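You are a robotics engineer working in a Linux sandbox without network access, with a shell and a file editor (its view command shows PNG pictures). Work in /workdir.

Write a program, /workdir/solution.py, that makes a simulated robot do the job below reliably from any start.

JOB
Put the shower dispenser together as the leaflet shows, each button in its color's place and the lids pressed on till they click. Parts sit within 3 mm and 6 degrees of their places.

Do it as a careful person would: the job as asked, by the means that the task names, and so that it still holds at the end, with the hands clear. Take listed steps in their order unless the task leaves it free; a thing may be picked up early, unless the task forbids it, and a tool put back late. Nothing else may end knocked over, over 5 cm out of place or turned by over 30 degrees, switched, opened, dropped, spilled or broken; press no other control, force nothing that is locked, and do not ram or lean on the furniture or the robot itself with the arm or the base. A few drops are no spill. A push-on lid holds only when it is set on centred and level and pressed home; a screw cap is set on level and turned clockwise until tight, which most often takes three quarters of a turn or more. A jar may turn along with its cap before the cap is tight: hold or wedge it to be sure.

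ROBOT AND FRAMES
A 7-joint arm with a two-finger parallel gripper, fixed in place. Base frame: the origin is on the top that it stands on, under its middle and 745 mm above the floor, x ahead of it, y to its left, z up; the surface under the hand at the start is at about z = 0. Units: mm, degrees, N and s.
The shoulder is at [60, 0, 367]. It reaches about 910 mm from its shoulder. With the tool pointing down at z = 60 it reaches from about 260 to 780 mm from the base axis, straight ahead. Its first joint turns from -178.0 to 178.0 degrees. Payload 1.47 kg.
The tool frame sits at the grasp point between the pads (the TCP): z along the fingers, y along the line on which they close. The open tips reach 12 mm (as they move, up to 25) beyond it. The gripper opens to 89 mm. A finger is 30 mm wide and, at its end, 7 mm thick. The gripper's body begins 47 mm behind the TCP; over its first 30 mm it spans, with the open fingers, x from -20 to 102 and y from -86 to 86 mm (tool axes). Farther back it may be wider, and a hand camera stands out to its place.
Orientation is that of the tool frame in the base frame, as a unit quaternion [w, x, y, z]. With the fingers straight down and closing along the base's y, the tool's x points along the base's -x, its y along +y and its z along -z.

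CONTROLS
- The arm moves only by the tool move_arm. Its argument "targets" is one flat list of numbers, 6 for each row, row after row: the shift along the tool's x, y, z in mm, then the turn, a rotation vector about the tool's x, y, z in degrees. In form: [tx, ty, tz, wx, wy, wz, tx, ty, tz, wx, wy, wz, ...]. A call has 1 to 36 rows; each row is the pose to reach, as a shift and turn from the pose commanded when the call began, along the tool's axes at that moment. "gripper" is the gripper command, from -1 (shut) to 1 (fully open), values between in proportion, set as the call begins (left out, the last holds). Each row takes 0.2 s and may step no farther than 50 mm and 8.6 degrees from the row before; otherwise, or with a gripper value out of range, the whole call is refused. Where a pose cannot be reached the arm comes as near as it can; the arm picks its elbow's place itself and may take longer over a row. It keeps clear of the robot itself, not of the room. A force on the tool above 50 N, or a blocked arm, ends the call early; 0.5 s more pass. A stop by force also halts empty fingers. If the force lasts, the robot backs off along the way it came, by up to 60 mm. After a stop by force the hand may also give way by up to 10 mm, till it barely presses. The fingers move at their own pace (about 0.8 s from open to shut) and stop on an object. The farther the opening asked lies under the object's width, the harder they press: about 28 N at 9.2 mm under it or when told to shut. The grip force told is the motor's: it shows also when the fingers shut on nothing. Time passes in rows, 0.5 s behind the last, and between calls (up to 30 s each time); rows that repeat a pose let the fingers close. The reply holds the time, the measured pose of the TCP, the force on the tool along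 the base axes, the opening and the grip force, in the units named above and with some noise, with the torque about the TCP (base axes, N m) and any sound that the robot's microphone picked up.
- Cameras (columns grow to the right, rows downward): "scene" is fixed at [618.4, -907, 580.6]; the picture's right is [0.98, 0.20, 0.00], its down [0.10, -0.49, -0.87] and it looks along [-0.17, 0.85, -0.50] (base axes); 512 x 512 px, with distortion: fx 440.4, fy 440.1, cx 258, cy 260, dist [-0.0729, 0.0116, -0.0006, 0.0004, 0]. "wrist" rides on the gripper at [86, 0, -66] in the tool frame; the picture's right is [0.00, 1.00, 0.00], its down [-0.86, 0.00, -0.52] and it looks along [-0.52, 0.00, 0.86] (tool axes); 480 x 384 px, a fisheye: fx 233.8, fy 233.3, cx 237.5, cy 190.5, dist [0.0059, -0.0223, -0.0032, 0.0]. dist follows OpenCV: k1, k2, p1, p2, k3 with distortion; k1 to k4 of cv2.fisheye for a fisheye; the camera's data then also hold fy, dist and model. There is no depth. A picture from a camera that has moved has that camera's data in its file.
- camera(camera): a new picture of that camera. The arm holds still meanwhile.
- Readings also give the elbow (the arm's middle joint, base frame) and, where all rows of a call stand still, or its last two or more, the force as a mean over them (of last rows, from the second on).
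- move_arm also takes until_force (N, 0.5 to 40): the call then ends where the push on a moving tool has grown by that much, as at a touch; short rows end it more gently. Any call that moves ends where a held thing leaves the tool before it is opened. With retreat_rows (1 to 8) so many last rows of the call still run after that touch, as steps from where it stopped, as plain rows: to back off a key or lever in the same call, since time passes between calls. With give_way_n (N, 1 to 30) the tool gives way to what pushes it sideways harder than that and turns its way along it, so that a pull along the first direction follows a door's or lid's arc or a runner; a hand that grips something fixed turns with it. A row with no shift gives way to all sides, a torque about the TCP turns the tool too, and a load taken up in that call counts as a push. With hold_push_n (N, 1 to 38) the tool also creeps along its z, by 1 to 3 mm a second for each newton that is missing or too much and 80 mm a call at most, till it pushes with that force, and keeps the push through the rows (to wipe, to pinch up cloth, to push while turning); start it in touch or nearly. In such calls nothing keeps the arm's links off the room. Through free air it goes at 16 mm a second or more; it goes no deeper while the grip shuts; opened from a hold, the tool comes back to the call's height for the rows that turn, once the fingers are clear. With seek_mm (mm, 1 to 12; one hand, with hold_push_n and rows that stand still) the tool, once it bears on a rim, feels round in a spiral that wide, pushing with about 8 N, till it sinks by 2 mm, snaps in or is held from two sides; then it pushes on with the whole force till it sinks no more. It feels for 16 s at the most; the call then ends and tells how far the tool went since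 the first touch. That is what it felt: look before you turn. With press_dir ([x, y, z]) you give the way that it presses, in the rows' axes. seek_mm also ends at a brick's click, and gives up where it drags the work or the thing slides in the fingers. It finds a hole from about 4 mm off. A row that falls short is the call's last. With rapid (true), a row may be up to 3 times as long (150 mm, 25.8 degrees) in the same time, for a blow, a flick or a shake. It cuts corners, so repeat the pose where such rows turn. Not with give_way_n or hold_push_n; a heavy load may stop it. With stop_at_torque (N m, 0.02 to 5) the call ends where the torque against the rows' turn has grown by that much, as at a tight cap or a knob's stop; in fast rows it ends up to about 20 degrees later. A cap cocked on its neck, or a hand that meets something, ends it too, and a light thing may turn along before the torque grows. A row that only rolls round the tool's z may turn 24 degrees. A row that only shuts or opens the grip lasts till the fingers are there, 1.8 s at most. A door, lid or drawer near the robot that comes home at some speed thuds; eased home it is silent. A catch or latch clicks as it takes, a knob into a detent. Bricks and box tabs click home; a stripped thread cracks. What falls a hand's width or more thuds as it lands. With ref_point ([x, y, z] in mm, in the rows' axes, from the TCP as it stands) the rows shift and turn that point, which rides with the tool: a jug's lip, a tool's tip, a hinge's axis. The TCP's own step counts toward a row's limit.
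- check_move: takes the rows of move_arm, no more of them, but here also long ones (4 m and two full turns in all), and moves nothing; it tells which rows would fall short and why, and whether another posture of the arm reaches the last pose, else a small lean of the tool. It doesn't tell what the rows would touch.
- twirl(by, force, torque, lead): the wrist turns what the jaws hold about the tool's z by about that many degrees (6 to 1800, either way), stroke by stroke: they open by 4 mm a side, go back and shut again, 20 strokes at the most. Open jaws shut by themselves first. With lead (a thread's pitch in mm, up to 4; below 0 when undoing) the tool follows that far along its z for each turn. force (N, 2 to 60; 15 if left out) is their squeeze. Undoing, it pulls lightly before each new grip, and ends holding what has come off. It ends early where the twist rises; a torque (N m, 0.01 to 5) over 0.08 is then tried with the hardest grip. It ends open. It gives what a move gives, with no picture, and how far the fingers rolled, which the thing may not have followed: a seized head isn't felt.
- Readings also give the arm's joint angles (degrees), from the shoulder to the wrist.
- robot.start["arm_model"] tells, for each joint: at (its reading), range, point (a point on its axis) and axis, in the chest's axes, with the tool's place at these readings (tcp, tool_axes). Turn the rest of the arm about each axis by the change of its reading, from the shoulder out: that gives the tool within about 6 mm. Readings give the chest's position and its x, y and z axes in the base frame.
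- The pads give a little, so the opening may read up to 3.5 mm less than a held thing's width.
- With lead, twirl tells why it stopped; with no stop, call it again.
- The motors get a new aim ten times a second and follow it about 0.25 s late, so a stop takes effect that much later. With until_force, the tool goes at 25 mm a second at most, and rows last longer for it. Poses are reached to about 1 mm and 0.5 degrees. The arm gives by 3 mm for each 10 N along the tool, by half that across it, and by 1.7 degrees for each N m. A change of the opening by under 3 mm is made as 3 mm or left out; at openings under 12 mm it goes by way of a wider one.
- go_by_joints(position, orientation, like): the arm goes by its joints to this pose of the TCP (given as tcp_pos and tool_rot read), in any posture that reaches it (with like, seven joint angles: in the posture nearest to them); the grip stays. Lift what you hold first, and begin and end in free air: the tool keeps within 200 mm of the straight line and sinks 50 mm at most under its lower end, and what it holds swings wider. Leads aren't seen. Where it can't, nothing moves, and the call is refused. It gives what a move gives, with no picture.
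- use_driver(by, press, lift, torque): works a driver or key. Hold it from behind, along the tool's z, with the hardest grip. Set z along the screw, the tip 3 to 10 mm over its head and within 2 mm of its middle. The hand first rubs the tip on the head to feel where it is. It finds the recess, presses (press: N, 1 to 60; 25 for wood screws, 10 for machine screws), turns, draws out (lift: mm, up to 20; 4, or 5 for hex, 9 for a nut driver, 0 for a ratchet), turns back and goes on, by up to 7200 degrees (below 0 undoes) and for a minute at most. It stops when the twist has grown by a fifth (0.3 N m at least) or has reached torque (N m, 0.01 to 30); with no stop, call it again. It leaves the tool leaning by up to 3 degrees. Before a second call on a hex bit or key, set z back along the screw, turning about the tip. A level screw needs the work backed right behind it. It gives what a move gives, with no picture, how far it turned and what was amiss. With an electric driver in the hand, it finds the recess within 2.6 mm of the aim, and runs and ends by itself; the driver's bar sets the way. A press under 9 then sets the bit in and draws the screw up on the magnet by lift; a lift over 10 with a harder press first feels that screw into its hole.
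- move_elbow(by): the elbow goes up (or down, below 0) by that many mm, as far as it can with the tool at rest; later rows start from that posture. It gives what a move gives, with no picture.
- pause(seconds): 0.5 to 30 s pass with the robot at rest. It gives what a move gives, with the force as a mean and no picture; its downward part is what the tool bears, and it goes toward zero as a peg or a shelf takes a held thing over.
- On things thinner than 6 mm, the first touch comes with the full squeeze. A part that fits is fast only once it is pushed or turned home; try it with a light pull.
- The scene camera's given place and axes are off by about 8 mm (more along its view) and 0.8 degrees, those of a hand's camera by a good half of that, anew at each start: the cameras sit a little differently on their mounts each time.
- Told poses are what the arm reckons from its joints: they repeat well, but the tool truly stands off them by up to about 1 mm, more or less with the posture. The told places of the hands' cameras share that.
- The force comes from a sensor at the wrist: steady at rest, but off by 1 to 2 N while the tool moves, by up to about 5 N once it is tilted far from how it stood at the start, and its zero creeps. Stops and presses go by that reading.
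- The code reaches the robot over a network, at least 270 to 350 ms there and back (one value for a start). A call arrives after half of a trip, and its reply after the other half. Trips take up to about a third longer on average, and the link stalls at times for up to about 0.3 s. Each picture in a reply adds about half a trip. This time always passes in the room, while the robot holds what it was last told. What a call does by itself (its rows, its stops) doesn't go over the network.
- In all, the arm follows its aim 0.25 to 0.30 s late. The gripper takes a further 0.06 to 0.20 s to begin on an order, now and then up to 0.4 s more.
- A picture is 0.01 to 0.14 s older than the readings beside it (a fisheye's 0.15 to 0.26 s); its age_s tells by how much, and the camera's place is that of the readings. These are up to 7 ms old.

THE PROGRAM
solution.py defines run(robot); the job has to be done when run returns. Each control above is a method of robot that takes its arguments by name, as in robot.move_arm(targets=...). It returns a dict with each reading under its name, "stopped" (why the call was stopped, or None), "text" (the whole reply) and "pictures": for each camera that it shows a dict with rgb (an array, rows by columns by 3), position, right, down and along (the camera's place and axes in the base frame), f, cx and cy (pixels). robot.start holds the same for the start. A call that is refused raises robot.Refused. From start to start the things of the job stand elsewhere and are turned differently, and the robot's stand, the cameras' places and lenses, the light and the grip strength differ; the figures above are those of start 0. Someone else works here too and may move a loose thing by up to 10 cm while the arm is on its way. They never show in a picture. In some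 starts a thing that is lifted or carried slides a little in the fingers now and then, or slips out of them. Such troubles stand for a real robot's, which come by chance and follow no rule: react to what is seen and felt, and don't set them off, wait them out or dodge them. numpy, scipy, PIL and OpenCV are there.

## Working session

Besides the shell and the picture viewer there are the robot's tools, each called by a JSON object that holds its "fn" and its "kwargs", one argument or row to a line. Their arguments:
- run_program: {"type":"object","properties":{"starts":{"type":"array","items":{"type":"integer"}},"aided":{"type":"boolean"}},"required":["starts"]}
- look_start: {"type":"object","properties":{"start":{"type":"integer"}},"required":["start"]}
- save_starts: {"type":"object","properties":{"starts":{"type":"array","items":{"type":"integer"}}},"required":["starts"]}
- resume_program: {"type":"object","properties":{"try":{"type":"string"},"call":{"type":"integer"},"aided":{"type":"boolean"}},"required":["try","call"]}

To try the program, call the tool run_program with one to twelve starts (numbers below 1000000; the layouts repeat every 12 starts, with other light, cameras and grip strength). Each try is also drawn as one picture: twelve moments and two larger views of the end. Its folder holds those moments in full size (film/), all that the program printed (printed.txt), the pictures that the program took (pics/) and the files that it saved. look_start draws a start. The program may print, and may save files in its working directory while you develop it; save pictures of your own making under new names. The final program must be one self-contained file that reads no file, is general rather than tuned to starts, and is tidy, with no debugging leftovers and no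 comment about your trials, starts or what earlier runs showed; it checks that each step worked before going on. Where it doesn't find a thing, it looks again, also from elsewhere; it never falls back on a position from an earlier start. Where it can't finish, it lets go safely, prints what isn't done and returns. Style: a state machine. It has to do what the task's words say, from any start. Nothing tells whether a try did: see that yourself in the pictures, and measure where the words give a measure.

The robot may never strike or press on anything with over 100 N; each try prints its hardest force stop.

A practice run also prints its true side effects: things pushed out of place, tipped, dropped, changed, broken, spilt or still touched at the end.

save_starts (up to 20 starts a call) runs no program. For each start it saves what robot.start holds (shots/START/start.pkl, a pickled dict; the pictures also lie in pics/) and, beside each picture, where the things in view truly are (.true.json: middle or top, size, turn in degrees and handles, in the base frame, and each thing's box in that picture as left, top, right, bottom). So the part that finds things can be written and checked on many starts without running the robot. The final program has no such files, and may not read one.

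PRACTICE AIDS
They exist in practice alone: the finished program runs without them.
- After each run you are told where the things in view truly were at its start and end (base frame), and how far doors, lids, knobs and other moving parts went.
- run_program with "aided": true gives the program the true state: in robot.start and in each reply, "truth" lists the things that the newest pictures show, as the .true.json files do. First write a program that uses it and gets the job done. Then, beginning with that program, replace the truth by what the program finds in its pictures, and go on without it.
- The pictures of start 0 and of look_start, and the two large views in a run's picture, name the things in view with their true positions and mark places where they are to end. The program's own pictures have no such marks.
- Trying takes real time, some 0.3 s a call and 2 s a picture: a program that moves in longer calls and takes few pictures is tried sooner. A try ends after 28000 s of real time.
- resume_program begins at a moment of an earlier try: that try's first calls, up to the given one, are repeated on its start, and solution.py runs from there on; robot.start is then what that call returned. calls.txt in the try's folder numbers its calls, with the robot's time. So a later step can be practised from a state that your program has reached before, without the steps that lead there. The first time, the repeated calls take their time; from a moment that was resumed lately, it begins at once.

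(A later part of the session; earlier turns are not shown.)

```bash
cd /workdir && cat src/c_view.py src/d_plan.py
```

```text
# ---------------------------------------------------------------- pictures

# The wrist camera in the tool frame; its axes are right, down and along.
WRIST_CAMERA = Pose((86.4, 0.0, -67.0), rot(1, -31.1) @ rot(2, 90))


def finger_reach(opening):
    """How far the fingertips stand beyond the TCP."""
    return np.sqrt(55.0 ** 2 - (opening / 2 - 9) ** 2) - 30


def finger_boxes(opening):
    half, tip = opening / 2, finger_reach(opening)
    right = np.array([[-15.7, 15.7, half, half + 7.2, tip - 46, tip],
                      [-9, 9, half, half + 14, tip - 50, tip - 10],
                      [-16, 16, half - 3, half + 19, tip - 62, tip - 39],
                      [-9, 9, half, half + 32, -90, tip - 50],
                      [-9, 9, half, min(half + 48, 86), -90, tip - 58]])
    left = right[:, [0, 1, 3, 2, 4, 5]] * [1, 1, -1, -1, 1, 1]
    return np.concatenate([right, left])


PALM = np.array([[-20, 32, -51, 51, -100, -47], [-37, 38, -51, 51, -152, -90]], float)
FITTINGS = np.array([[70, 108, -17, 17, -100, -56], [35, 80, -7, 7, -128, -80], [-56, -20, -18, 18, -122, -82]], float)


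class View:
    """A picture with its camera.

    `mount` corrects the told camera pose along its own axes; its seventh number is how many
    pixels a bright area spills over a black one."""

    def __init__(self, picture, opening=None, mount=np.zeros(7)):
        self.rgb = np.asarray(picture["rgb"])
        self.size = np.array(self.rgb.shape[1::-1])
        axes = np.array([picture["right"], picture["down"], picture["along"]], float).T
        self.told = Pose(picture["position"], Rotation.from_matrix(axes).as_matrix())
        self.focal = np.array([picture["f"], picture.get("fy", picture["f"])])
        self.centre = np.array([picture["cx"], picture["cy"]])
        self.dist = np.array(picture.get("dist", np.zeros(5)), float)
        self.fisheye = picture.get("model") == "fisheye"
        self.opening = opening
        self.tool = self.told @ WRIST_CAMERA.inv()
        self.smooth = cv2.GaussianBlur(self.rgb.astype(np.float32), (0, 0), 0.6)
        self.set_mount(mount)

    def set_mount(self, mount):
        self.mount = mount
        self.camera = self.told.nudged(mount[:6])
        self.eye = self.camera.p

    def project(self, points, camera=None):
        local = (camera or self.camera).to_local(points)
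        k, across, depth = self.dist, local[..., :2], local[..., 2]
        if self.fisheye:
            r = norm(across) + 1e-9
            t = np.arctan2(r, depth)
            bent = np.where(t < 1.3, t * np.polyval([k[3], k[2], k[1], k[0], 1], t * t), 9.0)
            return across * (bent / r)[..., None] * self.focal + self.centre
        flat = across / np.maximum(depth, 1e-3)[..., None]
        x, y = flat[..., 0], flat[..., 1]
        r2 = np.minimum(x * x + y * y, 2.0)
        skew = np.stack([2 * k[2] * x * y + k[3] * (r2 + 2 * x * x), k[2] * (r2 + 2 * y * y) + 2 * k[3] * x * y], -1)
        bent = flat * np.polyval([k[4], k[1], k[0], 1], r2)[..., None] + np.clip(skew, -0.1, 0.1)
        return np.clip(bent * self.focal + self.centre, -1e4, 1e4)

    def in_frame(self, pixels, border=3):
        inside = ((pixels > border) & (pixels < self.size - 1 - border)).all(-1)
        return inside & (norm(pixels - self.centre) < 0.51 * self.size[0] - border) if self.fisheye else inside

    def behind_hand(self, points, grow):
        if self.opening is None:
            return np.zeros(len(points), bool)
        hand = np.concatenate([finger_boxes(self.opening), PALM + [0, 4, -4, 4, 0, 4]])
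        return sight_blocked(self.tool.to_local(points), self.tool.to_local(self.eye), hand, grow)

    def sees(self, points, solids=(), grow=3.0):
        """Which points show in the picture, hidden neither by the hand nor by (pose, boxes) pairs."""
        seen = self.in_frame(self.project(points))
        seen[seen] = ~self.behind_hand(points[seen], grow)
        for pose, boxes in solids:
            seen[seen] = ~sight_blocked(pose.to_local(points[seen]), pose.to_local(self.eye), boxes, grow)
        return seen

    def sample(self, image, points):
        return sample(image, self.project(points))

    def chroma(self):
        """Per pixel: warmth (red over blue), lean (magenta over green) and brightness, as logarithms."""
        r, g, b = np.log(cv2.GaussianBlur(self.smooth, (0, 0), 0.6) + 8).transpose(2, 0, 1)
        return np.stack([r - b, r + b - 2 * g, (r + g + b) / 3], -1)

    def lightness(self):
        return np.log(self.smooth + 8).mean(-1)

    def bare(self):
        """The chroma that the bare wooden top would have at each pixel."""
        chroma = self.chroma
        warmth, lean = chroma[..., 0], chroma[..., 1]
        brown = (warmth > 0.3) & (warmth < 1.3) & (lean > -0.15) & (lean < 0.35)
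        if brown.mean() < 0.01:
            return np.broadcast_to(np.float32([0.7, 0.05, 4.4]), chroma.shape)
        typical = np.median(chroma[brown & (warmth >= np.percentile(warmth[brown], 30))], 0)
        expected = np.broadcast_to(typical, chroma.shape)
        for _ in range(3):
            ratio = warmth / expected[..., 0]
            wood = (ratio > 0.72) & (ratio < 1.4) & (np.abs(lean - expected[..., 1]) < 0.15)
            wood = cv2.erode(wood.astype(np.float32), np.ones((5, 5)))
            weight = cv2.blur(cv2.blur(wood, (35, 35)), (35, 35))[..., None]
            total = cv2.blur(cv2.blur(chroma * wood[..., None], (35, 35)), (35, 35))
            expected = (total + 0.02 * typical) / (weight + 0.02)
        return expected

    def foreign(self):
        """Per pixel, from 0 where it shows bare wood to 1 where it shows something else."""
        ratio = self.chroma[..., 0] / self.bare[..., 0]
        _, lean, brightness = (self.chroma - self.bare).transpose(2, 0, 1)
        signs = [(0.85 - ratio) / 0.3, (ratio - 1.3) / 0.3, (np.abs(lean) - 0.12) / 0.15, (brightness - 0.3) / 0.25]
        return np.clip(np.max(signs, 0), 0, 1).astype(np.float32)

    def vivid(self):
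        """Per pixel, from 0 for wood and greys to 1 for a strong colour."""
        warmth, lean = self.chroma[..., 0], self.chroma[..., 1] - self.bare[..., 1]
        signs = [(warmth / self.bare[..., 0] - 1.25) / 0.3, (np.abs(lean) - 0.2) / 0.2, (-warmth - 0.4) / 0.3]
        return np.clip(np.max(signs, 0), 0, 1).astype(np.float32)

    def unlike_wall(self):
        """Per pixel, 1 where it is too green or too blue to show a wall."""
        return ((self.chroma[..., 0] < -0.25) | (self.chroma[..., 1] - self.bare[..., 1] < -0.25)).astype(np.float32)


def sample(image, pixels, how=cv2.INTER_LINEAR):
    """Values of an image at an array of pixel positions."""
    flat = pixels.reshape(-1, 2).astype(np.float32)
    padded = np.concatenate([flat, np.zeros((512 - len(flat) % 512, 2), np.float32)]).reshape(-1, 512, 2)
    values = cv2.remap(image, padded, None, how, borderMode=cv2.BORDER_REPLICATE)
    return values.reshape((-1,) + image.shape[2:])[:len(flat)].reshape(pixels.shape[:-1] + image.shape[2:])


# ---------------------------------------------------------------- kinematics and clearance

SHOULDER = np.array([60.0, 0.0, 367.0])
UPPER_ARM = np.array([52.5, 0.0, 293.0])
FOREARM = np.array([77.5, 0.0, -342.5])
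WRIST_TO_TCP = np.array([76.0, 0.0, -246.8])
JOINT_LOW = np.array([-175.0, -116, -175, -3, -175, -95, -175])
JOINT_HIGH = np.array([175.0, 118, 175, 181, 175, 178, 175])
FLIP = np.diag([1.0, -1.0, -1.0])
LINK_BOXES = [np.array([[-35, 90, -55, 55, 130, 335]], float), np.array([[-45, 120, -55, 55, -385, 50]], float),
              np.array([[-45, 118, -50, 50, -100, 60]], float)]


def tool_axes(heading, lean=0.0):
    """Fingers down, the camera looking towards `heading`; `lean` tips the fingers that way too."""
    return rot(2, heading) @ rot(1, -lean) @ np.diag([-1.0, 1.0, -1.0])


def link_frames(q):
    """Origins and axes of the upper arm, forearm, wrist and tool for rows of joint angles."""
    upper = rot(2, q[:, 0]) @ rot(1, q[:, 1]) @ rot(2, q[:, 2])
    fore = upper @ rot(1, q[:, 3] - 180)
    hand = fore @ rot(2, -q[:, 4]) @ rot(1, q[:, 5])
    elbow = SHOULDER + upper @ UPPER_ARM
    wrist = elbow + fore @ FOREARM
    return [(np.tile(SHOULDER, (len(q), 1)), upper), (elbow, fore), (wrist, hand),
            (wrist + hand @ WRIST_TO_TCP, hand @ rot(2, -q[:, 6]) @ FLIP)]


def tool_at(q):
    origins, axes = link_frames(np.array([q]))[-1]
    return Pose(origins[0], axes[0])


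def postures(tool):
    """Joint angles that reach a tool pose, found for a sweep of the last joint, and how awkward they are."""
    q7 = np.arange(-168.0, 169.0, 3.0)
    hand = tool.R @ FLIP @ rot(2, q7)
    span = tool.p - hand @ WRIST_TO_TCP - SHOULDER
    a, b = norm(UPPER_ARM), norm(FOREARM)
    cosine = (a * a + b * b - norm(span) ** 2) / (2 * a * b)
    q7, hand, span, cosine = (v[np.abs(cosine) < 1] for v in (q7, hand, span, cosine))
    bend = np.degrees(np.arccos(cosine) - np.arcsin(UPPER_ARM[0] / a) - np.arcsin(FOREARM[0] / b))
    fore = rot(1, -bend)
    line = unit(UPPER_ARM + fore @ FOREARM)
    side = np.cross(Y, line)
    span, pitch_axis = unit(span), hand[:, :, 1]
    along = (pitch_axis * span).sum(1)
    across = pitch_axis - along[:, None] * span
    k = -(fore[:, :, 2] * line).sum(1) * along / ((fore[:, :, 2] * side).sum(1) * norm(across) + 1e-9)
    up = unit(Z - span * span[:, 2:])
    found, swivels = [], []
    for sign in (1, -1):
        out = k[:, None] * unit(across) + sign * np.sqrt(np.maximum(1 - k * k, 0))[:, None] * np.cross(span, unit(across))
        upper = np.stack([out, np.cross(span, out), span], -1) @ np.stack([side, np.cross(line, side), line], -2)
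        wrist = np.swapaxes(upper @ fore, 1, 2) @ hand
        q1, q2, q3, q5, q6 = np.degrees([
            np.arctan2(upper[:, 1, 2], upper[:, 0, 2]), np.arccos(np.clip(upper[:, 2, 2], -1, 1)),
            np.arctan2(upper[:, 2, 1], -upper[:, 2, 0]), np.arctan2(wrist[:, 0, 1], wrist[:, 1, 1]),
            np.arctan2(-wrist[:, 2, 0], wrist[:, 2, 2])])
        swivel = np.degrees(np.arccos(np.clip(-(out * up).sum(1), -1, 1)))
        for shoulder in ([q1, q2, q3], [wrap(q1 + 180), -q2, wrap(q3 + 180)]):
            found.append(np.stack([*shoulder, 180 - bend, q5, q6, q7], 1)[np.abs(k) <= 1])
            swivels.append(swivel[np.abs(k) <= 1])
    q, swivel = np.concatenate(found), np.concatenate(swivels)
    room = np.minimum(q - JOINT_LOW, JOINT_HIGH - q)
    cost = ((swivel / 35) ** 2 + (np.maximum(22 - room, 0) ** 2).sum(1) / 150 + (q[:, 2] / 110) ** 2
            + (q[:, 4] / 110) ** 2 + (np.maximum(45 - q[:, 3], 0) / 15) ** 2)
    usable = (room > 4).all(1) & (swivel < 75) & (q[:, 3] > 27)
    order = np.argsort(cost[usable])
    return q[usable][order], cost[usable][order]


def placed_boxes(origins, axes, boxes):
    """Centres, axes and half sizes of boxes that ride on each of several frames."""
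    centres = origins[:, None] + np.einsum("nij,kj->nki", axes, (boxes[:, 0:6:2] + boxes[:, 1:6:2]) / 2)
    halves = np.tile((boxes[:, 1:6:2] - boxes[:, 0:6:2]) / 2, (len(origins), 1))
    return centres.reshape(-1, 3), np.repeat(axes, len(boxes), 0), halves


class Obstacles:
    """Boxes to keep off, from (pose, boxes, margin) triples."""

    FAR = 60.0

    def __init__(self, solids):
        self.solids = list(solids)
        parts = [placed_boxes(pose.p[None], pose.R[None], boxes) for pose, boxes, _ in self.solids]
        self.centres, self.axes, self.halves = (np.concatenate(column) for column in zip(*parts))
        self.margins = np.concatenate([np.full(len(boxes), margin) for _, boxes, margin in self.solids])

    def clearance(self, origins, axes, boxes):
        """For each frame, the least gap (by separating axes) between its boxes and the obstacles."""
        centres, frames, halves = placed_boxes(origins, axes, boxes)
        offset = np.einsum("abi,bij->abj", centres[:, None] - self.centres, self.axes)
        rough = norm(np.maximum(np.abs(offset) - self.halves, 0)) - norm(halves)[:, None] - self.margins
        a, b = np.nonzero(rough < self.FAR)
        t, mine, theirs = offset[a, b], halves[a], self.halves[b]
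        R = np.swapaxes(self.axes[b], 1, 2) @ frames[a]
        own = np.swapaxes(R, 1, 2)
        crosses = np.cross(np.eye(3)[None, :, None], own[:, None]).reshape(-1, 9, 3)
        tests = unit(np.concatenate([np.broadcast_to(np.eye(3), own.shape), own, crosses], 1))
        gaps = np.abs(tests @ t[..., None]) - np.abs(tests) @ theirs[..., None] - np.abs(tests @ R) @ mine[..., None]
        gaps = np.where(norm(tests) > 0.5, gaps[..., 0], -np.inf).max(1) - self.margins[b]
        least = np.full(len(origins), self.FAR)
        np.minimum.at(least, a // len(boxes), gaps)
        return least

    def hand_clearance(self, origins, axes, opening, load=None):
        """The same for the hand at some tool frames; `load` is a held shape and its pose in the tool."""
        least = self.clearance(origins, axes, np.concatenate([finger_boxes(opening), PALM, FITTINGS]))
        if load:
            shape, held = load
            least = np.minimum(least, self.clearance(origins + axes @ held.p, axes @ held.R, shape.bulk))
        return least

    def tool_clearance(self, tools, opening, load=None):
        return self.hand_clearance(np.array([t.p for t in tools]), np.array([t.R for t in tools]), opening, load).min()

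    def link_clearance(self, q):
        frames = link_frames(q)
        return np.min([self.clearance(*frame, boxes) for frame, boxes in zip(frames, LINK_BOXES)], 0)

    def reach(self, tool, near=None):
        """Postures for a tool pose whose links stay clear, one of each family, the easiest first, with costs."""
        q, cost = postures(tool)
        if near is not None and len(q):
            apart = posture_gap(q, near)
            q, cost = q[apart < 50], (cost + (apart / 25) ** 2)[apart < 50]
        if not len(q):
            return []
        clear = self.link_clearance(q)
        cost = np.where(clear > 0, cost + (np.maximum(30 - clear, 0) / 15) ** 2, np.inf)
        found = []
        while cost.min() < np.inf and len(found) < 6:
            best = cost.argmin()
            found.append((q[best], cost[best]))
            cost[np.abs(q - q[best]).max(1) < 100] = np.inf
        return found

    def joint_path(self, start, goal, opening, load):
        """A free path between two postures, searched lazily over a map of easy postures, or None."""
        ends = np.array([goal, start])
        hand_margin = min(15.0, self.hand_clearance(*link_frames(ends)[-1], opening, load).min() - 4)
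        link_margin = min(8.0, self.link_clearance(ends).min() - 4)

        def clear(q):
            return ((self.hand_clearance(*link_frames(q)[-1], opening, load) > hand_margin)
                    & (self.link_clearance(q) > link_margin))

        def free(a, b):
            q = np.linspace(a, b, int(joint_travel(a, b) / 25) + 2)
            return clear(q[(len(q) - 1) % 5::5]).all() and clear(q).all()

        if free(start, goal):
            return [start, goal]
        nodes = easy_postures(ends)
        nodes = np.vstack([ends, nodes[clear(nodes)]])
        ahead = joint_travel(nodes, start)
        queue, leads_to, checks = [(0.0, 0.0, 0, 0)], {}, 0
        while queue and checks < 700:
            _, length, node, parent = heapq.heappop(queue)
            if node in leads_to:
                continue
            checks += 1
            if not free(nodes[parent], nodes[node]):
                continue
            leads_to[node] = parent
            if node == 1:
                chain = [node]
                while chain[-1]:
                    chain.append(leads_to[chain[-1]])
                return shortened(list(nodes[chain]), free)
            steps = joint_travel(nodes[node], nodes) + 60
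            for other in {1, *np.argsort(steps)[:25]}:
                heapq.heappush(queue, (length + steps[other] + 1.5 * ahead[other], length + steps[other], other, node))
        return None


def easy_postures(ends, count=400):
    """Random postures with the fingers down: all round the shoulder, and close to some given postures."""
    chance = np.random.default_rng()
    q = chance.uniform([-172, -45, 0, 70, 0, 0, ends[:, 6].min()], [172, 35, 0, 172, 0, 0, ends[:, 6].max()], (count, 7))
    q[:, 2] = chance.normal(0, 30, count)
    down = link_frames(q)[1][1][:, 2]
    q[:, 4], q[:, 5] = np.degrees([np.arctan2(-down[:, 1], down[:, 0]), np.arccos(down[:, 2])])
    close = ends[chance.integers(len(ends), size=count // 2)] + chance.normal(0, [10, 10, 10, 10, 5, 8, 0], (count // 2, 7))
    q = np.vstack([q[np.abs(q[:, 4]) < 80], close])
    return q[((q > JOINT_LOW) & (q < JOINT_HIGH)).all(1)]


def shortened(path, free):
    if len(path) < 3:
        return path
    last = next(k for k in range(len(path) - 1, 0, -1) if k == 1 or free(path[0], path[k]))
    return path[:1] + shortened(path[last:], free)


def posture_gap(q, other):
    """The largest joint difference; joints 1 and 3 count as one while they line up."""
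    step = q - other
    apart = np.abs(step)
    apart[:, 0] = np.abs(step[:, 0] + step[:, 2] * np.cos(np.radians(other[1])))
    apart[:, 2] *= max(abs(np.sin(np.radians(other[1]))), 0.3)
    return apart.max(1)


def joint_travel(start, end):
    """A rough bound in mm on how far the hand moves between two postures."""
    return norm((end - start) * [9, 9, 7, 8, 4, 5, 2])
```

```bash
cd /workdir && cat src/e_arm.py src/f_table.py src/g_fit.py
```

```text
# ---------------------------------------------------------------- the arm


class Setback(Exception):
    """A step did not work out; `spot` is where the table needs a new look, if anywhere."""

    def __init__(self, reason, spot=None):
        super().__init__(reason)
        self.spot = spot


class Arm:
    """Moves the robot in the base frame and keeps its latest readings.

    `load` is the held shape with its pose in the tool frame, or None."""

    WIDE = 88.9

    def __init__(self, robot):
        self.robot = robot
        self.mount = np.zeros(7)
        self.load = None
        self.grip_width = 0.0
        self.take_readings(robot.start)

    def take_readings(self, reply):
        w, x, y, z = reply["tool_rot"]
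        self.pose = Pose(reply["tcp_pos"], Rotation.from_quat([x, y, z, w]).as_matrix())
        self.joints = np.array(reply["joint angles"], float)
        self.opening = float(reply["width"])
        self.force = np.array(reply["ft_force"], float)
        self.clicked = "click" in reply["text"]
        if self.load and self.opening < self.grip_width - 5:
            name, self.load = self.load[0].name, None
            raise Setback(f"the {name} slipped out of the fingers", self.pose.p)
        return reply["stopped"]

    def rows(self, target, step):
        twist = self.pose.twist_to(target)
        count = int(np.clip(np.ceil(norm(twist[:3]) / step), 1, 30))
        count = int(max(count, np.ceil(norm(twist[:3]) / 48), np.ceil(norm(twist[3:]) / 8)))
        return [twist * (k + 1) / count for k in range(count)]

    def move(self, target, step=25.0, settle=1, opening=None, **options):
        """A straight move; returns why it was stopped, or None."""
        rows = self.rows(target, step)
        if opening is not None:
            options["gripper"] = float(np.clip(2 * opening / self.WIDE - 1, -1, 1))
        return self.take_readings(self.robot.move_arm(targets=np.ravel(rows + rows[-1:] * settle).tolist(), **options))

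    def reach(self, target, **options):
        """A straight move that has to arrive."""
        stopped = self.move(target, **options)
        distance, angle = self.pose.gap(target)
        if distance > 5 or angle > 3:
            raise Setback(f"the arm fell {distance:.0f} mm short ({stopped})", self.pose.p)

    def set_opening(self, opening):
        self.move(self.pose, settle=4, opening=opening)

    def follow(self, path):
        """Goes along a joint path in legs short enough to stay near their straight lines; False if one is refused."""
        for start, end in zip(path, path[1:]):
            for q in np.linspace(start, end, self.legs(start, end) + 1)[1:]:
                tool = tool_at(q)
                x, y, z, w = Rotation.from_matrix(tool.R).as_quat().tolist()
                try:
                    reply = self.robot.go_by_joints(position=tool.p.tolist(), orientation=[w, x, y, z], like=q.tolist())
                except self.robot.Refused:
                    return False
                if self.take_readings(reply) and self.pose.gap(tool)[0] > 5:
                    raise Setback(f"the arm was stopped on its way ({reply['stopped']})", self.pose.p)
                if posture_gap(self.joints[None], q)[0] > 12:
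                    return False
        return True

    @staticmethod
    def legs(start, end):
        for count in range(1, 8):
            tcp = link_frames(np.linspace(start, end, 2 * count + 1))[-1][0]
            bulge = tcp[1::2] - (tcp[:-1:2] + tcp[2::2]) / 2
            if norm(bulge).max() < 90 and bulge[:, 2].min() > -25:
                break
        return count

    def look(self):
        view = View(self.robot.camera(camera="wrist")["pictures"]["wrist"], self.opening, self.mount)
        self.pose = view.tool
        return view


# ---------------------------------------------------------------- the table top

BASE = Pose()
SURVEY_HEIGHT = 470.0


class TableMap:
    """Where the wooden top lies and where things stand on it, gathered from several pictures."""

    CELL, HALF = 5.0, 1100.0

    def __init__(self):
        axis = np.arange(-self.HALF, self.HALF + 1, self.CELL)
        self.shape = (len(axis), len(axis))
        self.points = grid(axis, axis, [2.0])
        self.wood = np.zeros(len(self.points), bool)
        self.open = np.zeros(len(self.points), bool)
        self.frame, self.half = BASE, np.zeros(2)
        self.forget()

    def forget(self):
        """Drops what is known of the things on the top."""
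        self.covered = np.ones(len(self.points), np.float32)
        self.looks = np.zeros(len(self.points))

    def add(self, view, solids):
        slant = norm(self.points[:, :2] - view.eye[:2]) / view.eye[2]
        cells = np.flatnonzero(slant < (2.2 if view.fisheye else 5.0))
        cells = cells[view.sees(self.points[cells], solids)]
        self.wood[cells] |= view.sample(view.foreign, self.points[cells]) < 0.3
        self.open[cells] |= view.sample(view.unlike_wall, self.points[cells]) > 0.5
        if view.fisheye:
            cells = cells[slant[cells] < 1.2]
            foreign = view.sample(cv2.dilate(view.foreign, np.ones((3, 3))), self.points[cells])
            self.covered[cells] = np.minimum(self.covered[cells], foreign)
            self.looks[cells] += 1
        self._outline()

    def _outline(self):
        wood = cv2.morphologyEx(self.wood.reshape(self.shape).astype(np.uint8), cv2.MORPH_OPEN, np.ones((7, 7)))
        _, labels = cv2.connectedComponents(cv2.dilate(wood, np.ones((9, 9))))
        labels = labels.ravel() * wood.ravel()
        near = labels[(norm(self.points) < 700) & (labels > 0)]
        if not len(near):
            return
        top = self.points[labels == np.bincount(near).argmax(), :2]
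        _, _, angle = cv2.minAreaRect(top.astype(np.float32))
        local = top @ rot(2, angle)[:2, :2]
        low, high = np.percentile(local, [0.3, 99.7], axis=0)
        self.frame = Pose.flat(0, 0, angle) @ Pose((*(low + high) / 2, 0))
        self.half = (high - low) / 2

    def match(self, inside, outside, free):
        """The pose at which the box `inside` lies best on covered, `free` cells and the box `outside` on wood."""
        known = (self.looks > 0) & (self.inset(self.points) > 0)
        covered = np.where(known, np.where(free, 2 * self.covered - 1, -1), 0).astype(np.float32).reshape(self.shape)
        wood = np.where(known, 1 - self.covered, 0).astype(np.float32).reshape(self.shape)
        axis = np.arange(-280, 281, self.CELL)
        offsets, best = grid(axis, axis, [1.0]), (-np.inf, None)
        for yaw in range(0, 360, 3):
            core, rim = (box_distance(offsets @ rot(2, yaw), np.array([[*box, 0, 2.0]])) < 0 for box in (inside, outside))
            kernels = [(k / k.sum()).astype(np.float32).reshape(len(axis), -1) for k in (core, rim & ~core)]
            score = (cv2.filter2D(covered, -1, kernels[0]) + 0.5 * cv2.filter2D(wood, -1, kernels[1])).ravel()
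            if score.max() > best[0]:
                best = score.max(), Pose.flat(*self.points[score.argmax(), :2], yaw)
        return best[1]

    def inset(self, points):
        """How far points lie inside the table's edges."""
        return (self.half - np.abs(self.frame.to_local(points)[..., :2])).min(-1)

    def walls(self):
        """Boxes beyond the edges: a wall right there, unless the floor or another table was seen past the edge."""
        plate, seen = self.frame.to_local(box_corners(MOUNT[0])), self.frame.to_local(self.points[self.open])
        walls = []
        for axis, sign in itertools.product((0, 1), (-1, 1)):
            beyond = sign * seen[:, axis] - self.half[axis]
            past = (beyond > 100) & (beyond < 200) & (np.abs(seen[:, 1 - axis]) < self.half[1 - axis])
            if (sign * plate[:, axis]).max() > self.half[axis] - 30:
                limits = [(280, 2000)]
            else:
                limits = [(50, 290), (170, 2000)] if past.sum() * self.CELL ** 2 > 15000 else [(15, 2000)]
            for gap, height in limits:
                box = np.array([-3000.0, 3000, -3000, 3000, -100, height])
                box[2 * axis:2 * axis + 2] = sorted([sign * (self.half[axis] + gap), sign * 3000])
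                walls.append(box)
        return np.array(walls)

    def survey_poses(self, focus, radius, solids):
        """Overhead tool poses with the area in mm^2 that each would show of the top not yet seen twice, best first."""
        wanted = (self.looks < 2) & (self.inset(self.points) > 20) & (norm(self.points - focus) < radius)
        points = self.points[wanted & (norm(self.points - SHOULDER * X) < 920)][::23]
        choices = []
        for bearing, reach in itertools.product(range(0, 360, 15), (260, 330, 450, 600, 720)):
            R = tool_axes(bearing + 180, -31.0 if reach > 400 else -18.0)
            eye = SHOULDER * X + rot(2, bearing) @ X * reach + SURVEY_HEIGHT * Z
            tool = Pose(eye - R @ WRIST_CAMERA.p, R)
            sight = (tool @ WRIST_CAMERA).to_local(points)
            slope = sight[:, :2] / np.maximum(sight[:, 2:], 1)
            slant = norm(points[:, :2] - eye[:2]) / eye[2]
            seen = (slant < 1.0) & (slope[:, 1] > -0.95) & (slope[:, 1] < 0.45)
            for pose, boxes in solids:
                seen[seen] = ~sight_blocked(pose.to_local(points[seen]), pose.to_local(eye), boxes, 3.0)
            if self.inset(eye) > 0:
                choices.append(((1.2 - 0.4 * slant[seen]).sum() * 23 * self.CELL ** 2, tool))
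        return sorted(choices, key=lambda choice: -choice[0])


# ---------------------------------------------------------------- fitting shapes to edges

ON_TABLE = np.array([10.0, 10.0, 0.4, 0.15, 0.15, 15.0])
MOUNT_SPREAD = np.array([4.0, 4.0, 7.0, 0.5, 0.5, 0.5, 1.0])
VIEW_SPREAD = np.array([0.3, 0.3, 0.3, 0.05, 0.05, 0.05])


class Marks:
    """The edges found in a picture, within `reach` pixels of where a shape's own edges should show."""

    def __init__(self, view, shape, pose, reach, solids=()):
        eye = pose.to_local(view.eye)
        points, facing, contour = shape.outline(eye)
        shown = np.flatnonzero(facing)
        shown = shown[~sight_blocked(shape.point[shown], eye, shape.opaque, -0.15)]
        shown = shown[view.sees(pose.to_world(points[shown]), solids, grow=1.5)]
        pixels = view.project(pose.to_world(points[shown]))
        along = view.project(pose.to_world(points[shown] + shape.tangent[shown])) - pixels
        normal = unit(along)[:, ::-1] * [1, -1]
        keep = (norm(along) > 0.25 * view.focal[0] / norm(points[shown] - eye)) & view.in_frame(pixels, reach + 3)
        keep &= ~self._crowded(pixels, normal, shape.edge[shown], contour[shown])
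        self.view, self.index = view, shown[keep]
        self.points, self.normal, self.contour = points[self.index], normal[keep], contour[self.index]
        self.offset, self.strength, self.contrast = self._search(view.smooth, pixels[keep], self.normal, reach)
        self.found = pixels[keep] + self.normal * self.offset[:, None]

    @staticmethod
    def _crowded(pixels, normal, edge, contour):
        """Marks too close beside another edge to be told from it; a contour prevails over a crease."""
        crowded = np.zeros(len(pixels), bool)
        a, b = cKDTree(pixels).query_pairs(5.0, output_type="ndarray").T
        gap = np.abs(((pixels[a] - pixels[b]) * normal[a]).sum(1))
        beside = (edge[a] != edge[b]) & (np.abs((normal[a] * normal[b]).sum(1)) > 0.8) & (gap < 2.5)
        crowded[a[beside & ~contour[a]]] = crowded[b[beside & ~contour[b]]] = True
        return crowded

    @staticmethod
    def _search(image, pixels, normal, reach):
        steps = np.arange(-reach - 2, reach + 2.01, 0.25)
        line = pixels[:, None] + normal[:, None] * steps[:, None]
        aside = (normal[:, ::-1] * [1, -1])[:, None]
        profile = sum(sample(image, line + k * aside, cv2.INTER_CUBIC) for k in (-1, 0, 1)) / 3
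        slope, steps = norm(profile[:, 4:] - profile[:, :-4]), steps[2:-2]
        peaks = (slope[:, 1:-1] >= slope[:, :-2]) & (slope[:, 1:-1] > slope[:, 2:]) & (np.abs(steps[1:-1]) <= reach)
        merit = peaks * slope[:, 1:-1] * np.exp(-1.1 * (steps[1:-1] / reach) ** 2)
        rows, best = np.arange(len(pixels))[:, None], merit.argmax(1)[:, None] + 1
        window = np.clip(best + np.arange(-5, 6), 0, len(steps) - 1)
        weight = np.maximum(slope[rows, window] - 0.5 * slope[rows, best], 0) + 1e-9
        sides = profile[rows, np.clip(best + [-5, 9], 0, len(steps) + 3)].mean(-1) + 10
        strength = slope[rows, best][:, 0] / (sides.mean(1) + 30) * (merit.max(1) > 0)
        return (weight * steps[window]).sum(1) / weight.sum(1), strength, (sides[:, 1] - sides[:, 0]) / sides.sum(1)

    @property
    def weight(self):
        return np.clip((self.strength - 0.04) / 0.2, 0, 1)

    @property
    def agreement(self):
        """Per mark, from 0 to 1: how clearly an edge shows right where it should."""
        miss = self.offset + self.view.mount[6] * self.contrast
        return np.clip((self.strength - 0.03) / 0.09, 0, 1) * np.exp(-0.5 * (miss / 0.9) ** 2)

    def linearise(self, pose, camera, spill):
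        """Residuals in pixels, their gradients by the marks' places, and those places."""
        world = pose.to_world(self.points)
        moved = self.view.project(world[:, None] + np.vstack([np.zeros(3), 0.1 * np.eye(3)]), camera)
        across = ((moved - self.found[:, None]) * self.normal[:, None]).sum(-1)
        return across[:, 0] - spill * self.contrast, (across[:, 1:] - across[:, :1]) / 0.1, world


def twist_gradient(gradient, world, frame):
    """Gradients by a shift and a turn of points along the axes of a frame."""
    local = gradient @ frame.R
    return np.hstack([local, np.radians(np.cross(frame.to_local(world), local))])


def agreement(shape, pose, views, solids=()):
    """The share of a shape's visible contours that show in the pictures, and how many marks there are."""
    marks = [Marks(view, shape, pose, 2.0, solids) for view in views]
    values = np.concatenate([m.agreement[m.contour] for m in marks])
    return values.sum() / (len(values) + 3), len(values)


def fit(shape, pose, views, solids=(), spread=ON_TABLE, frame=None, reaches=(5, 3, 2, 1.5), calibrate=False):
    """The pose that lays a shape's edges best on those in the pictures.

    It may shift and turn along the axes of `frame` by about `spread`. With `calibrate` the
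    camera's mount is fitted too, and set in the views."""
    frame = frame or Pose(pose.to_world(shape.middle) * [1, 1, 0])
    relative, mount = frame.inv() @ pose, views[0].mount
    prior = np.concatenate([np.zeros(6), mount * (not calibrate), np.zeros(6 * len(views))])
    spreads = np.concatenate([spread, MOUNT_SPREAD if calibrate else [1e-3] * 6 + [0.2],
                              np.tile(VIEW_SPREAD if len(views) > 1 else [1e-3] * 6, len(views))])
    x = np.concatenate([np.zeros(6), mount, np.zeros(6 * len(views))])
    for reach in reaches:
        marks = [Marks(view, shape, frame.nudged(x[:6]) @ relative, reach, solids) for view in views]
        for _ in range(3):
            moved = frame.nudged(x[:6])
            matrix, vector = np.diag(spreads ** -2.0), (x - prior) / spreads ** 2
            for k, mark in enumerate(marks):
                columns = np.r_[0:13, 13 + 6 * k:19 + 6 * k]
                camera = mark.view.told.nudged(x[6:12]).nudged(x[columns[13:]])
                residual, gradient, world = mark.linearise(moved @ relative, camera, x[12])
                by_camera = -twist_gradient(gradient, world, camera)
                J = np.hstack([twist_gradient(gradient, world, moved), by_camera, -mark.contrast[:, None], by_camera])
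                weight = mark.weight / (1 + (residual / (0.4 * reach)) ** 2) ** 2
                matrix[np.ix_(columns, columns)] += J.T @ (J * weight[:, None])
                vector[columns] += J.T @ (weight * residual)
            x = x - np.linalg.solve(matrix, vector)
        if calibrate:
            for view in views:
                view.set_mount(x[6:13])
    return frame.nudged(x[:6]) @ relative
```

```bash
cd /workdir && cat src/h_find.py src/i_grasp.py
```

```text
# ---------------------------------------------------------------- finding things

KIT = (PUMP, BUTTON, CHAMBER, LID)


def clearest(views, point, solids, count):
    """The pictures that show a point on the table from nearest by."""
    around = point + grid([-25, 25], [-25, 25], [15])
    showing = [view for view in views if view.sees(around, solids).mean() > 0.7]
    return sorted(showing, key=lambda view: norm((view.eye - point) * [1.5, 1.5, 1]))[:count]


class Patch:
    """A picture laid flat around a spot on the table, to try silhouettes on."""

    CELL, LEVEL, SIZE, SLIDE = 1.5, 20.0, 200, 16

    def __init__(self, view, spot, solids):
        self.eye, self.spot = view.eye, spot
        axis = (np.arange(self.SIZE) - self.SIZE / 2) * self.CELL
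        points = grid(axis, axis, [self.LEVEL]) + [*spot[:2], 0]
        seen = view.sees(points[::2], solids, grow=1.0).repeat(2)
        foreign, vivid = view.sample(view.foreign, points), view.sample(view.vivid, points)
        self.evidence = [(np.where(seen, value - 0.6, -0.03)).astype(np.float32).reshape(self.SIZE, -1)
                         for value in (foreign - vivid, 0.55 * foreign + 0.45 * vivid - 0.35 * (foreign - vivid))]

    def scores(self, shape, pose):
        """The area in mm^2 that speaks for the shape's silhouette, for small shifts of the pose."""
        corners = pose.to_world(shape.corners)
        flat = self.eye[:2] + (corners - self.eye)[:, :2] * (self.LEVEL - self.eye[2]) / (corners[:, 2:] - self.eye[2])
        pixels = np.clip((flat - self.spot[:2]) / self.CELL + self.SIZE / 2, self.SLIDE, self.SIZE - self.SLIDE - 2)
        low, high = pixels.min(0).astype(int), pixels.max(0).astype(int) + 2
        mask = np.zeros(high - low, np.float32)
        for box in ((pixels - low)[:, ::-1] * 16).astype(np.int32).reshape(-1, 8, 2):
            cv2.fillConvexPoly(mask, cv2.convexHull(box), 1.0, cv2.LINE_4, 4)
        (r0, c0), (r1, c1) = low - self.SLIDE, high + self.SLIDE
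        return cv2.matchTemplate(self.evidence[shape is BUTTON][r0:r1, c0:c1], mask, cv2.TM_CCORR) * self.CELL ** 2


def guesses(patches, shape, rest):
    """The best poses of a shape in one of its rests, one for each quarter turn, with their scores."""
    found, spot = [], patches[0].spot
    for yaw in range(0, 360 // (shape.symmetry if rest == 0 else 1), 10):
        pose = shape.resting(rest, spot[0], spot[1], yaw)
        scores = sum(patch.scores(shape, pose) for patch in patches) / len(patches)
        shift = (np.array(np.unravel_index(scores.argmax(), scores.shape)) - Patch.SLIDE) * Patch.CELL
        found.append((float(scores.max()), pose.shifted([*shift, 0])))
    best = int(np.argmax([score for score, _ in found]))
    quarters = [[found[(best + quarter + k) % len(found)] for k in (-1, 0, 1)] for quarter in range(0, len(found), 9)]
    return [max(quarter, key=lambda guess: guess[0]) for quarter in quarters]


def hue(pairs):
    """The direction of the strong colour at some points, from (view, points) pairs; None if there is none."""
    weights = np.concatenate([view.sample(view.vivid, points) for view, points in pairs])
    chroma = np.concatenate([view.sample(view.chroma, points)[:, :2] for view, points in pairs])
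    return unit(weights @ (chroma - [0.15, 0])) if weights.mean() > 0.1 else None


def detail(shape, pose, views, solids=()):
    """How well the shape's light and dark marks show where they should; below 0 if they are missing."""
    total = 0.0
    for view, (normal, inner, outer, sign) in itertools.product(views, shape.signs):
        sight = pose.to_local(view.eye) - inner.mean(0)
        points = np.vstack([inner, outer])
        seen = view.sees(pose.to_world(points), solids, grow=1.0)
        if unit(sight) @ normal < 0.2 or seen[:len(inner)].mean() < 0.7 or seen[len(inner):].mean() < 0.45:
            continue
        light = view.sample(view.lightness, pose.to_world(points))
        step = light[:len(inner)][seen[:len(inner)]].mean() - light[len(inner):][seen[len(inner):]].mean()
        total += np.clip((step * sign - 0.07) / 0.1, -1, 1) * min(unit(sight) @ normal * 300 / norm(sight), 1)
    return total


class Part:
    def __init__(self, shape, pose, hue=None):
        self.shape, self.pose, self.hue = shape, pose, hue

    @property
    def spot(self):
        return self.pose.to_world(self.shape.middle) * [1, 1, 0]


def recognise(spot, views, solids, shapes=KIT):
    """The part that lies near a spot on the table, or None."""
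    views = clearest(views, spot, solids, 3)
    if not views:
        return None
    patches = [Patch(view, spot, solids) for view in views]
    around = spot + grid(np.linspace(-20, 20, 9), np.linspace(-20, 20, 9), [10])
    vivid = np.mean([view.sample(view.vivid, around) for view in views])
    shapes = [shape for shape in shapes if (vivid > 0.02 if shape is BUTTON else vivid < 0.25)]
    trials = [(score * (1.0 if rest == 0 else 0.9), shape, rest, pose) for shape in shapes
              for rest in range(len(shape.rests)) for score, pose in guesses(patches, shape, rest)]
    trials.sort(key=lambda trial: -trial[0])
    best = (0.0, None)
    for _, shape, rest, pose in [trial for trial in trials[:12] if trial[0] > max(0.7 * trials[0][0], 100)]:
        pose = fit(shape, pose, views, solids, reaches=(3, 2, 1.5))
        area = np.mean([patch.scores(shape, pose)[Patch.SLIDE, Patch.SLIDE] for patch in patches])
        share = agreement(shape, pose, views, solids)[0]
        merit = area * (1.0 + share + 0.15 * detail(shape, pose, views, solids) / len(views)) * (1.0 if rest == 0 else 0.9)
        if share > 0.35 and area > 0.1 * shape.radius ** 2 and merit > best[0]:
            best = merit, Part(shape, pose)
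    part = best[1]
    if part and part.shape is BUTTON:
        inside = part.pose.to_world(grid(np.linspace(-18, 18, 7), [-4, 4], [6, 15, 24]))
        part.hue = hue([(view, inside) for view in views])
        return None if part.hue is None else part
    return part


# ---------------------------------------------------------------- grasps

CARRY_HEIGHT = 112.0
# Leans of the fingers in degrees, each with how far the tips reach past the middle of the gripped faces.
LEANS = [(lean, 8) for lean in range(-60, 61, 15)] + [(-45, -3), (45, -3)]


class Grasp:
    """A way to hold a shape: the tool's pose in the shape's frame and the width between the pads."""

    def __init__(self, shape, tool, width):
        self.shape, self.tool, self.width = shape, tool, width
        self.load = shape, tool.inv()

    @property
    def seats(self):
        """Whether the part can go into its seat in this grasp."""
        return self.tool.R[2, 2] < -0.8 and (abs(self.tool.R[0, 1]) > 0.9 or self.shape in (CHAMBER, LID))


def grasps(shape, pose):
    """Grasps on a shape as it lies, from above and leaning about the line on which the fingers close."""
    for axis, box in shape.grips:
        if abs(pose.R[2, axis]) > 0.2:
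            continue
        corners = pose.to_world(box_corners(box))
        width, top = box[2 * axis + 1] - box[2 * axis], corners[:, 2].max()
        for sign, (lean, beyond) in itertools.product((1, -1), LEANS):
            closing = sign * pose.R[:, axis]
            down = unit(closing * closing[2] - Z)
            R = np.stack([np.cross(closing, down), closing, down], 1) @ rot(1, lean)
            tips = corners.mean(0)
            tips[2] = max(top - shape.depth, min(corners[:, 2].min(), 4.0), 4 + 15.7 * abs(R[2, 0]))
            tips += R[:, 2] * [beyond, beyond, 0]
            tool = Pose(tips - R[:, 2] * finger_reach(width), R)
            yield Grasp(shape, pose.inv() @ tool, width)


class Access:
    """A straight way in to a tool pose, from a hover pose that the arm can travel to."""

    def __init__(self, tool, hover, opening, goals, cost):
        self.tool, self.hover, self.opening, self.goals, self.cost = tool, hover, opening, goals, cost


def lowest_point(tool, opening, load):
    boxes = [(tool, box) for box in [*finger_boxes(opening), *FITTINGS]]
    if load:
        boxes += [(tool @ load[1], box) for box in load[0].bulk]
    return min(frame.to_world(box_corners(box))[:, 2].min() for frame, box in boxes)


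def access(pose, grasp, obstacles, travel, seat=None):
    """The best way to bring the hand to a grasp on a part at some pose and away again, or None.

    The hover pose is clear of the `travel` obstacles. Into a seat, the way is straight down."""
    tool = pose @ grasp.tool
    rise = CARRY_HEIGHT + 8 - lowest_point(tool, grasp.width, grasp.load)
    rise = max(rise, seat.entry + 40, 140 - pose.p[2]) if seat else rise
    for gap in (16.0, 10.0, 6.0):
        opening = min(grasp.width + gap, Arm.WIDE)
        room = min(obstacles.tool_clearance([tool], width) for width in (opening, grasp.width))
        if room > 0:
            break
    else:
        return None
    inner = obstacles.reach(tool)
    if not inner:
        return None
    best = None
    for way in [Z, tool.R[:, 2] / tool.R[2, 2]] if tool.R[2, 2] > -0.99 and not seat else [Z]:
        line = [tool.shifted(way * height) for height in np.linspace(0, rise, 12)]
        if obstacles.tool_clearance(line, opening) < 0:
            continue
        if not seat and obstacles.tool_clearance(line[1:], grasp.width, grasp.load) < -2:
            continue
        if travel.tool_clearance(line[-1:], opening, grasp.load) < 2:
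            continue
        goals = [(outer[0][0], (cost + outer[0][1]) / 2) for q, cost in inner for outer in [travel.reach(line[-1], q)] if outer]
        if goals:
            goals.sort(key=lambda goal: goal[1])
            cost = goals[0][1] + (16 - gap) / 5 + max(6 - room, 0) / 3 + (np.arccos(np.clip(-tool.R[2, 2], -1, 1)) / 0.45) ** 2
            if best is None or cost < best.cost:
                best = Access(tool, line[-1], opening, goals, cost)
    return best


class Planner:
    """Chooses grasps, and resting places for changing a grasp, in a scene."""

    REGRASP_COST = 7.0

    def __init__(self, scene, part):
        self.scene, self.part, self.shape = scene, part, part.shape
        self.near = scene.obstacles(without=part)
        self.travel = scene.obstacles(without=part, floor=CARRY_HEIGHT)

    def picks(self, pose):
        """The grasps within reach on the part at some pose, with their ways in, the easiest first."""
        found = [(grasp, access(pose, grasp, self.near, self.travel)) for grasp in grasps(self.shape, pose)]
        return sorted([pair for pair in found if pair[1]], key=lambda pair: pair[1].cost)

    def seating(self, grasp, seat):
        """The best way into a seat with a grasp, as the seated pose and its access, or None."""
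        found = []
        for quarter in range(self.shape.symmetry if grasp.seats else 0):
            pose = self.scene.stand @ seat.local @ Pose.flat(0, 0, 90 * quarter)
            way = access(pose, grasp, self.near, self.travel, seat)
            if way:
                way.cost += 1.0 + way.tool.R[:, 0] @ self.scene.stand.R[:, 1]
                found.append((pose, way))
        return min(found, key=lambda pair: pair[1].cost, default=None)

    def direct(self, pose, seats, picks=None):
        """Ways to take the part from a pose straight to a seat: cost, grasp, way in and seat."""
        found = []
        for grasp, way in [pair for pair in (self.picks(pose) if picks is None else picks) if pair[0].seats][:5]:
            options = [(self.seating(grasp, seat), seat) for seat in seats]
            found += [(way.cost + option[1].cost, grasp, way, seat) for option, seat in options if option]
        return sorted(found, key=lambda plan: plan[0])

    def clearings(self):
        """A few well separated spots with room around them, in easy reach."""
        table = self.scene.table
        spots = grid(np.arange(-400, 700, 20), np.arange(-640, 641, 20), [25.0])
        reach, bearing = norm(spots[:, :2] - SHOULDER[:2]), np.arctan2(spots[:, 1], spots[:, 0] - SHOULDER[0])
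        spots = spots[(reach > 270) & (reach < 590) & (np.abs(bearing) < 1.85) & (table.inset(spots) > 110)]
        room = np.min([box_distance(pose.to_local(spots), boxes) - (50 if boxes[:, 5].max() > 100 else 0)
                       for pose, boxes in self.scene.fixtures() + self.scene.others(self.part)], 0)
        merit = np.where(room > 50, np.minimum(room, 130) - 0.04 * norm(spots - self.scene.stand.p), -np.inf)
        found = []
        while len(found) < 3 and merit.max(initial=-np.inf) > -np.inf:
            found.append(spots[merit.argmax()])
            merit[norm(spots - found[-1]) < 120] = -np.inf
        return found

    def staging(self, grasp, seats):
        """Where to set the part down from a grasp so that it is nearest to going in: cost, pose and access."""
        upright = sorted(range(len(self.shape.rests)), key=lambda rest: -round(self.shape.rests[rest][2, 2]))
        for rest in upright:
            R = self.shape.rests[rest] @ grasp.tool.R
            if abs(R[2, 1]) > 0.1 or R[2, 2] > -0.45:
                continue
            for spot in self.clearings():
                poses = [self.shape.resting(rest, spot[0], spot[1], yaw) for yaw in range(0, 360, 45)]
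                ways = [(pose, access(pose, grasp, self.near, self.travel)) for pose in poses]
                for pose, way in sorted([pair for pair in ways if pair[1]], key=lambda pair: pair[1].cost)[:4]:
                    onward = self.direct(pose, seats) if rest == 0 and seats else []
                    if onward or rest or not seats:
                        turns = 1 - round(self.shape.rests[rest][2, 2])
                        return way.cost + self.REGRASP_COST * (1 + 3 * turns) + (onward[0][0] if onward else 0), pose, way
        return None

    def plans(self, seats):
        """Ways to begin with the part, the best first: cost, grasp, way in, and a seat or None for a regrasp."""
        picks = self.picks(self.part.pose)
        found = self.direct(self.part.pose, seats, picks)
        if not found or found[0][0] > self.REGRASP_COST + 3:
            for grasp, way in picks[:3] if self.part.pose.R[2, 2] > 0.9 else picks:
                staged = self.staging(grasp, seats)
                found += [(way.cost + staged[0], grasp, way, None)] if staged else []
        return sorted(found, key=lambda plan: plan[0])
```

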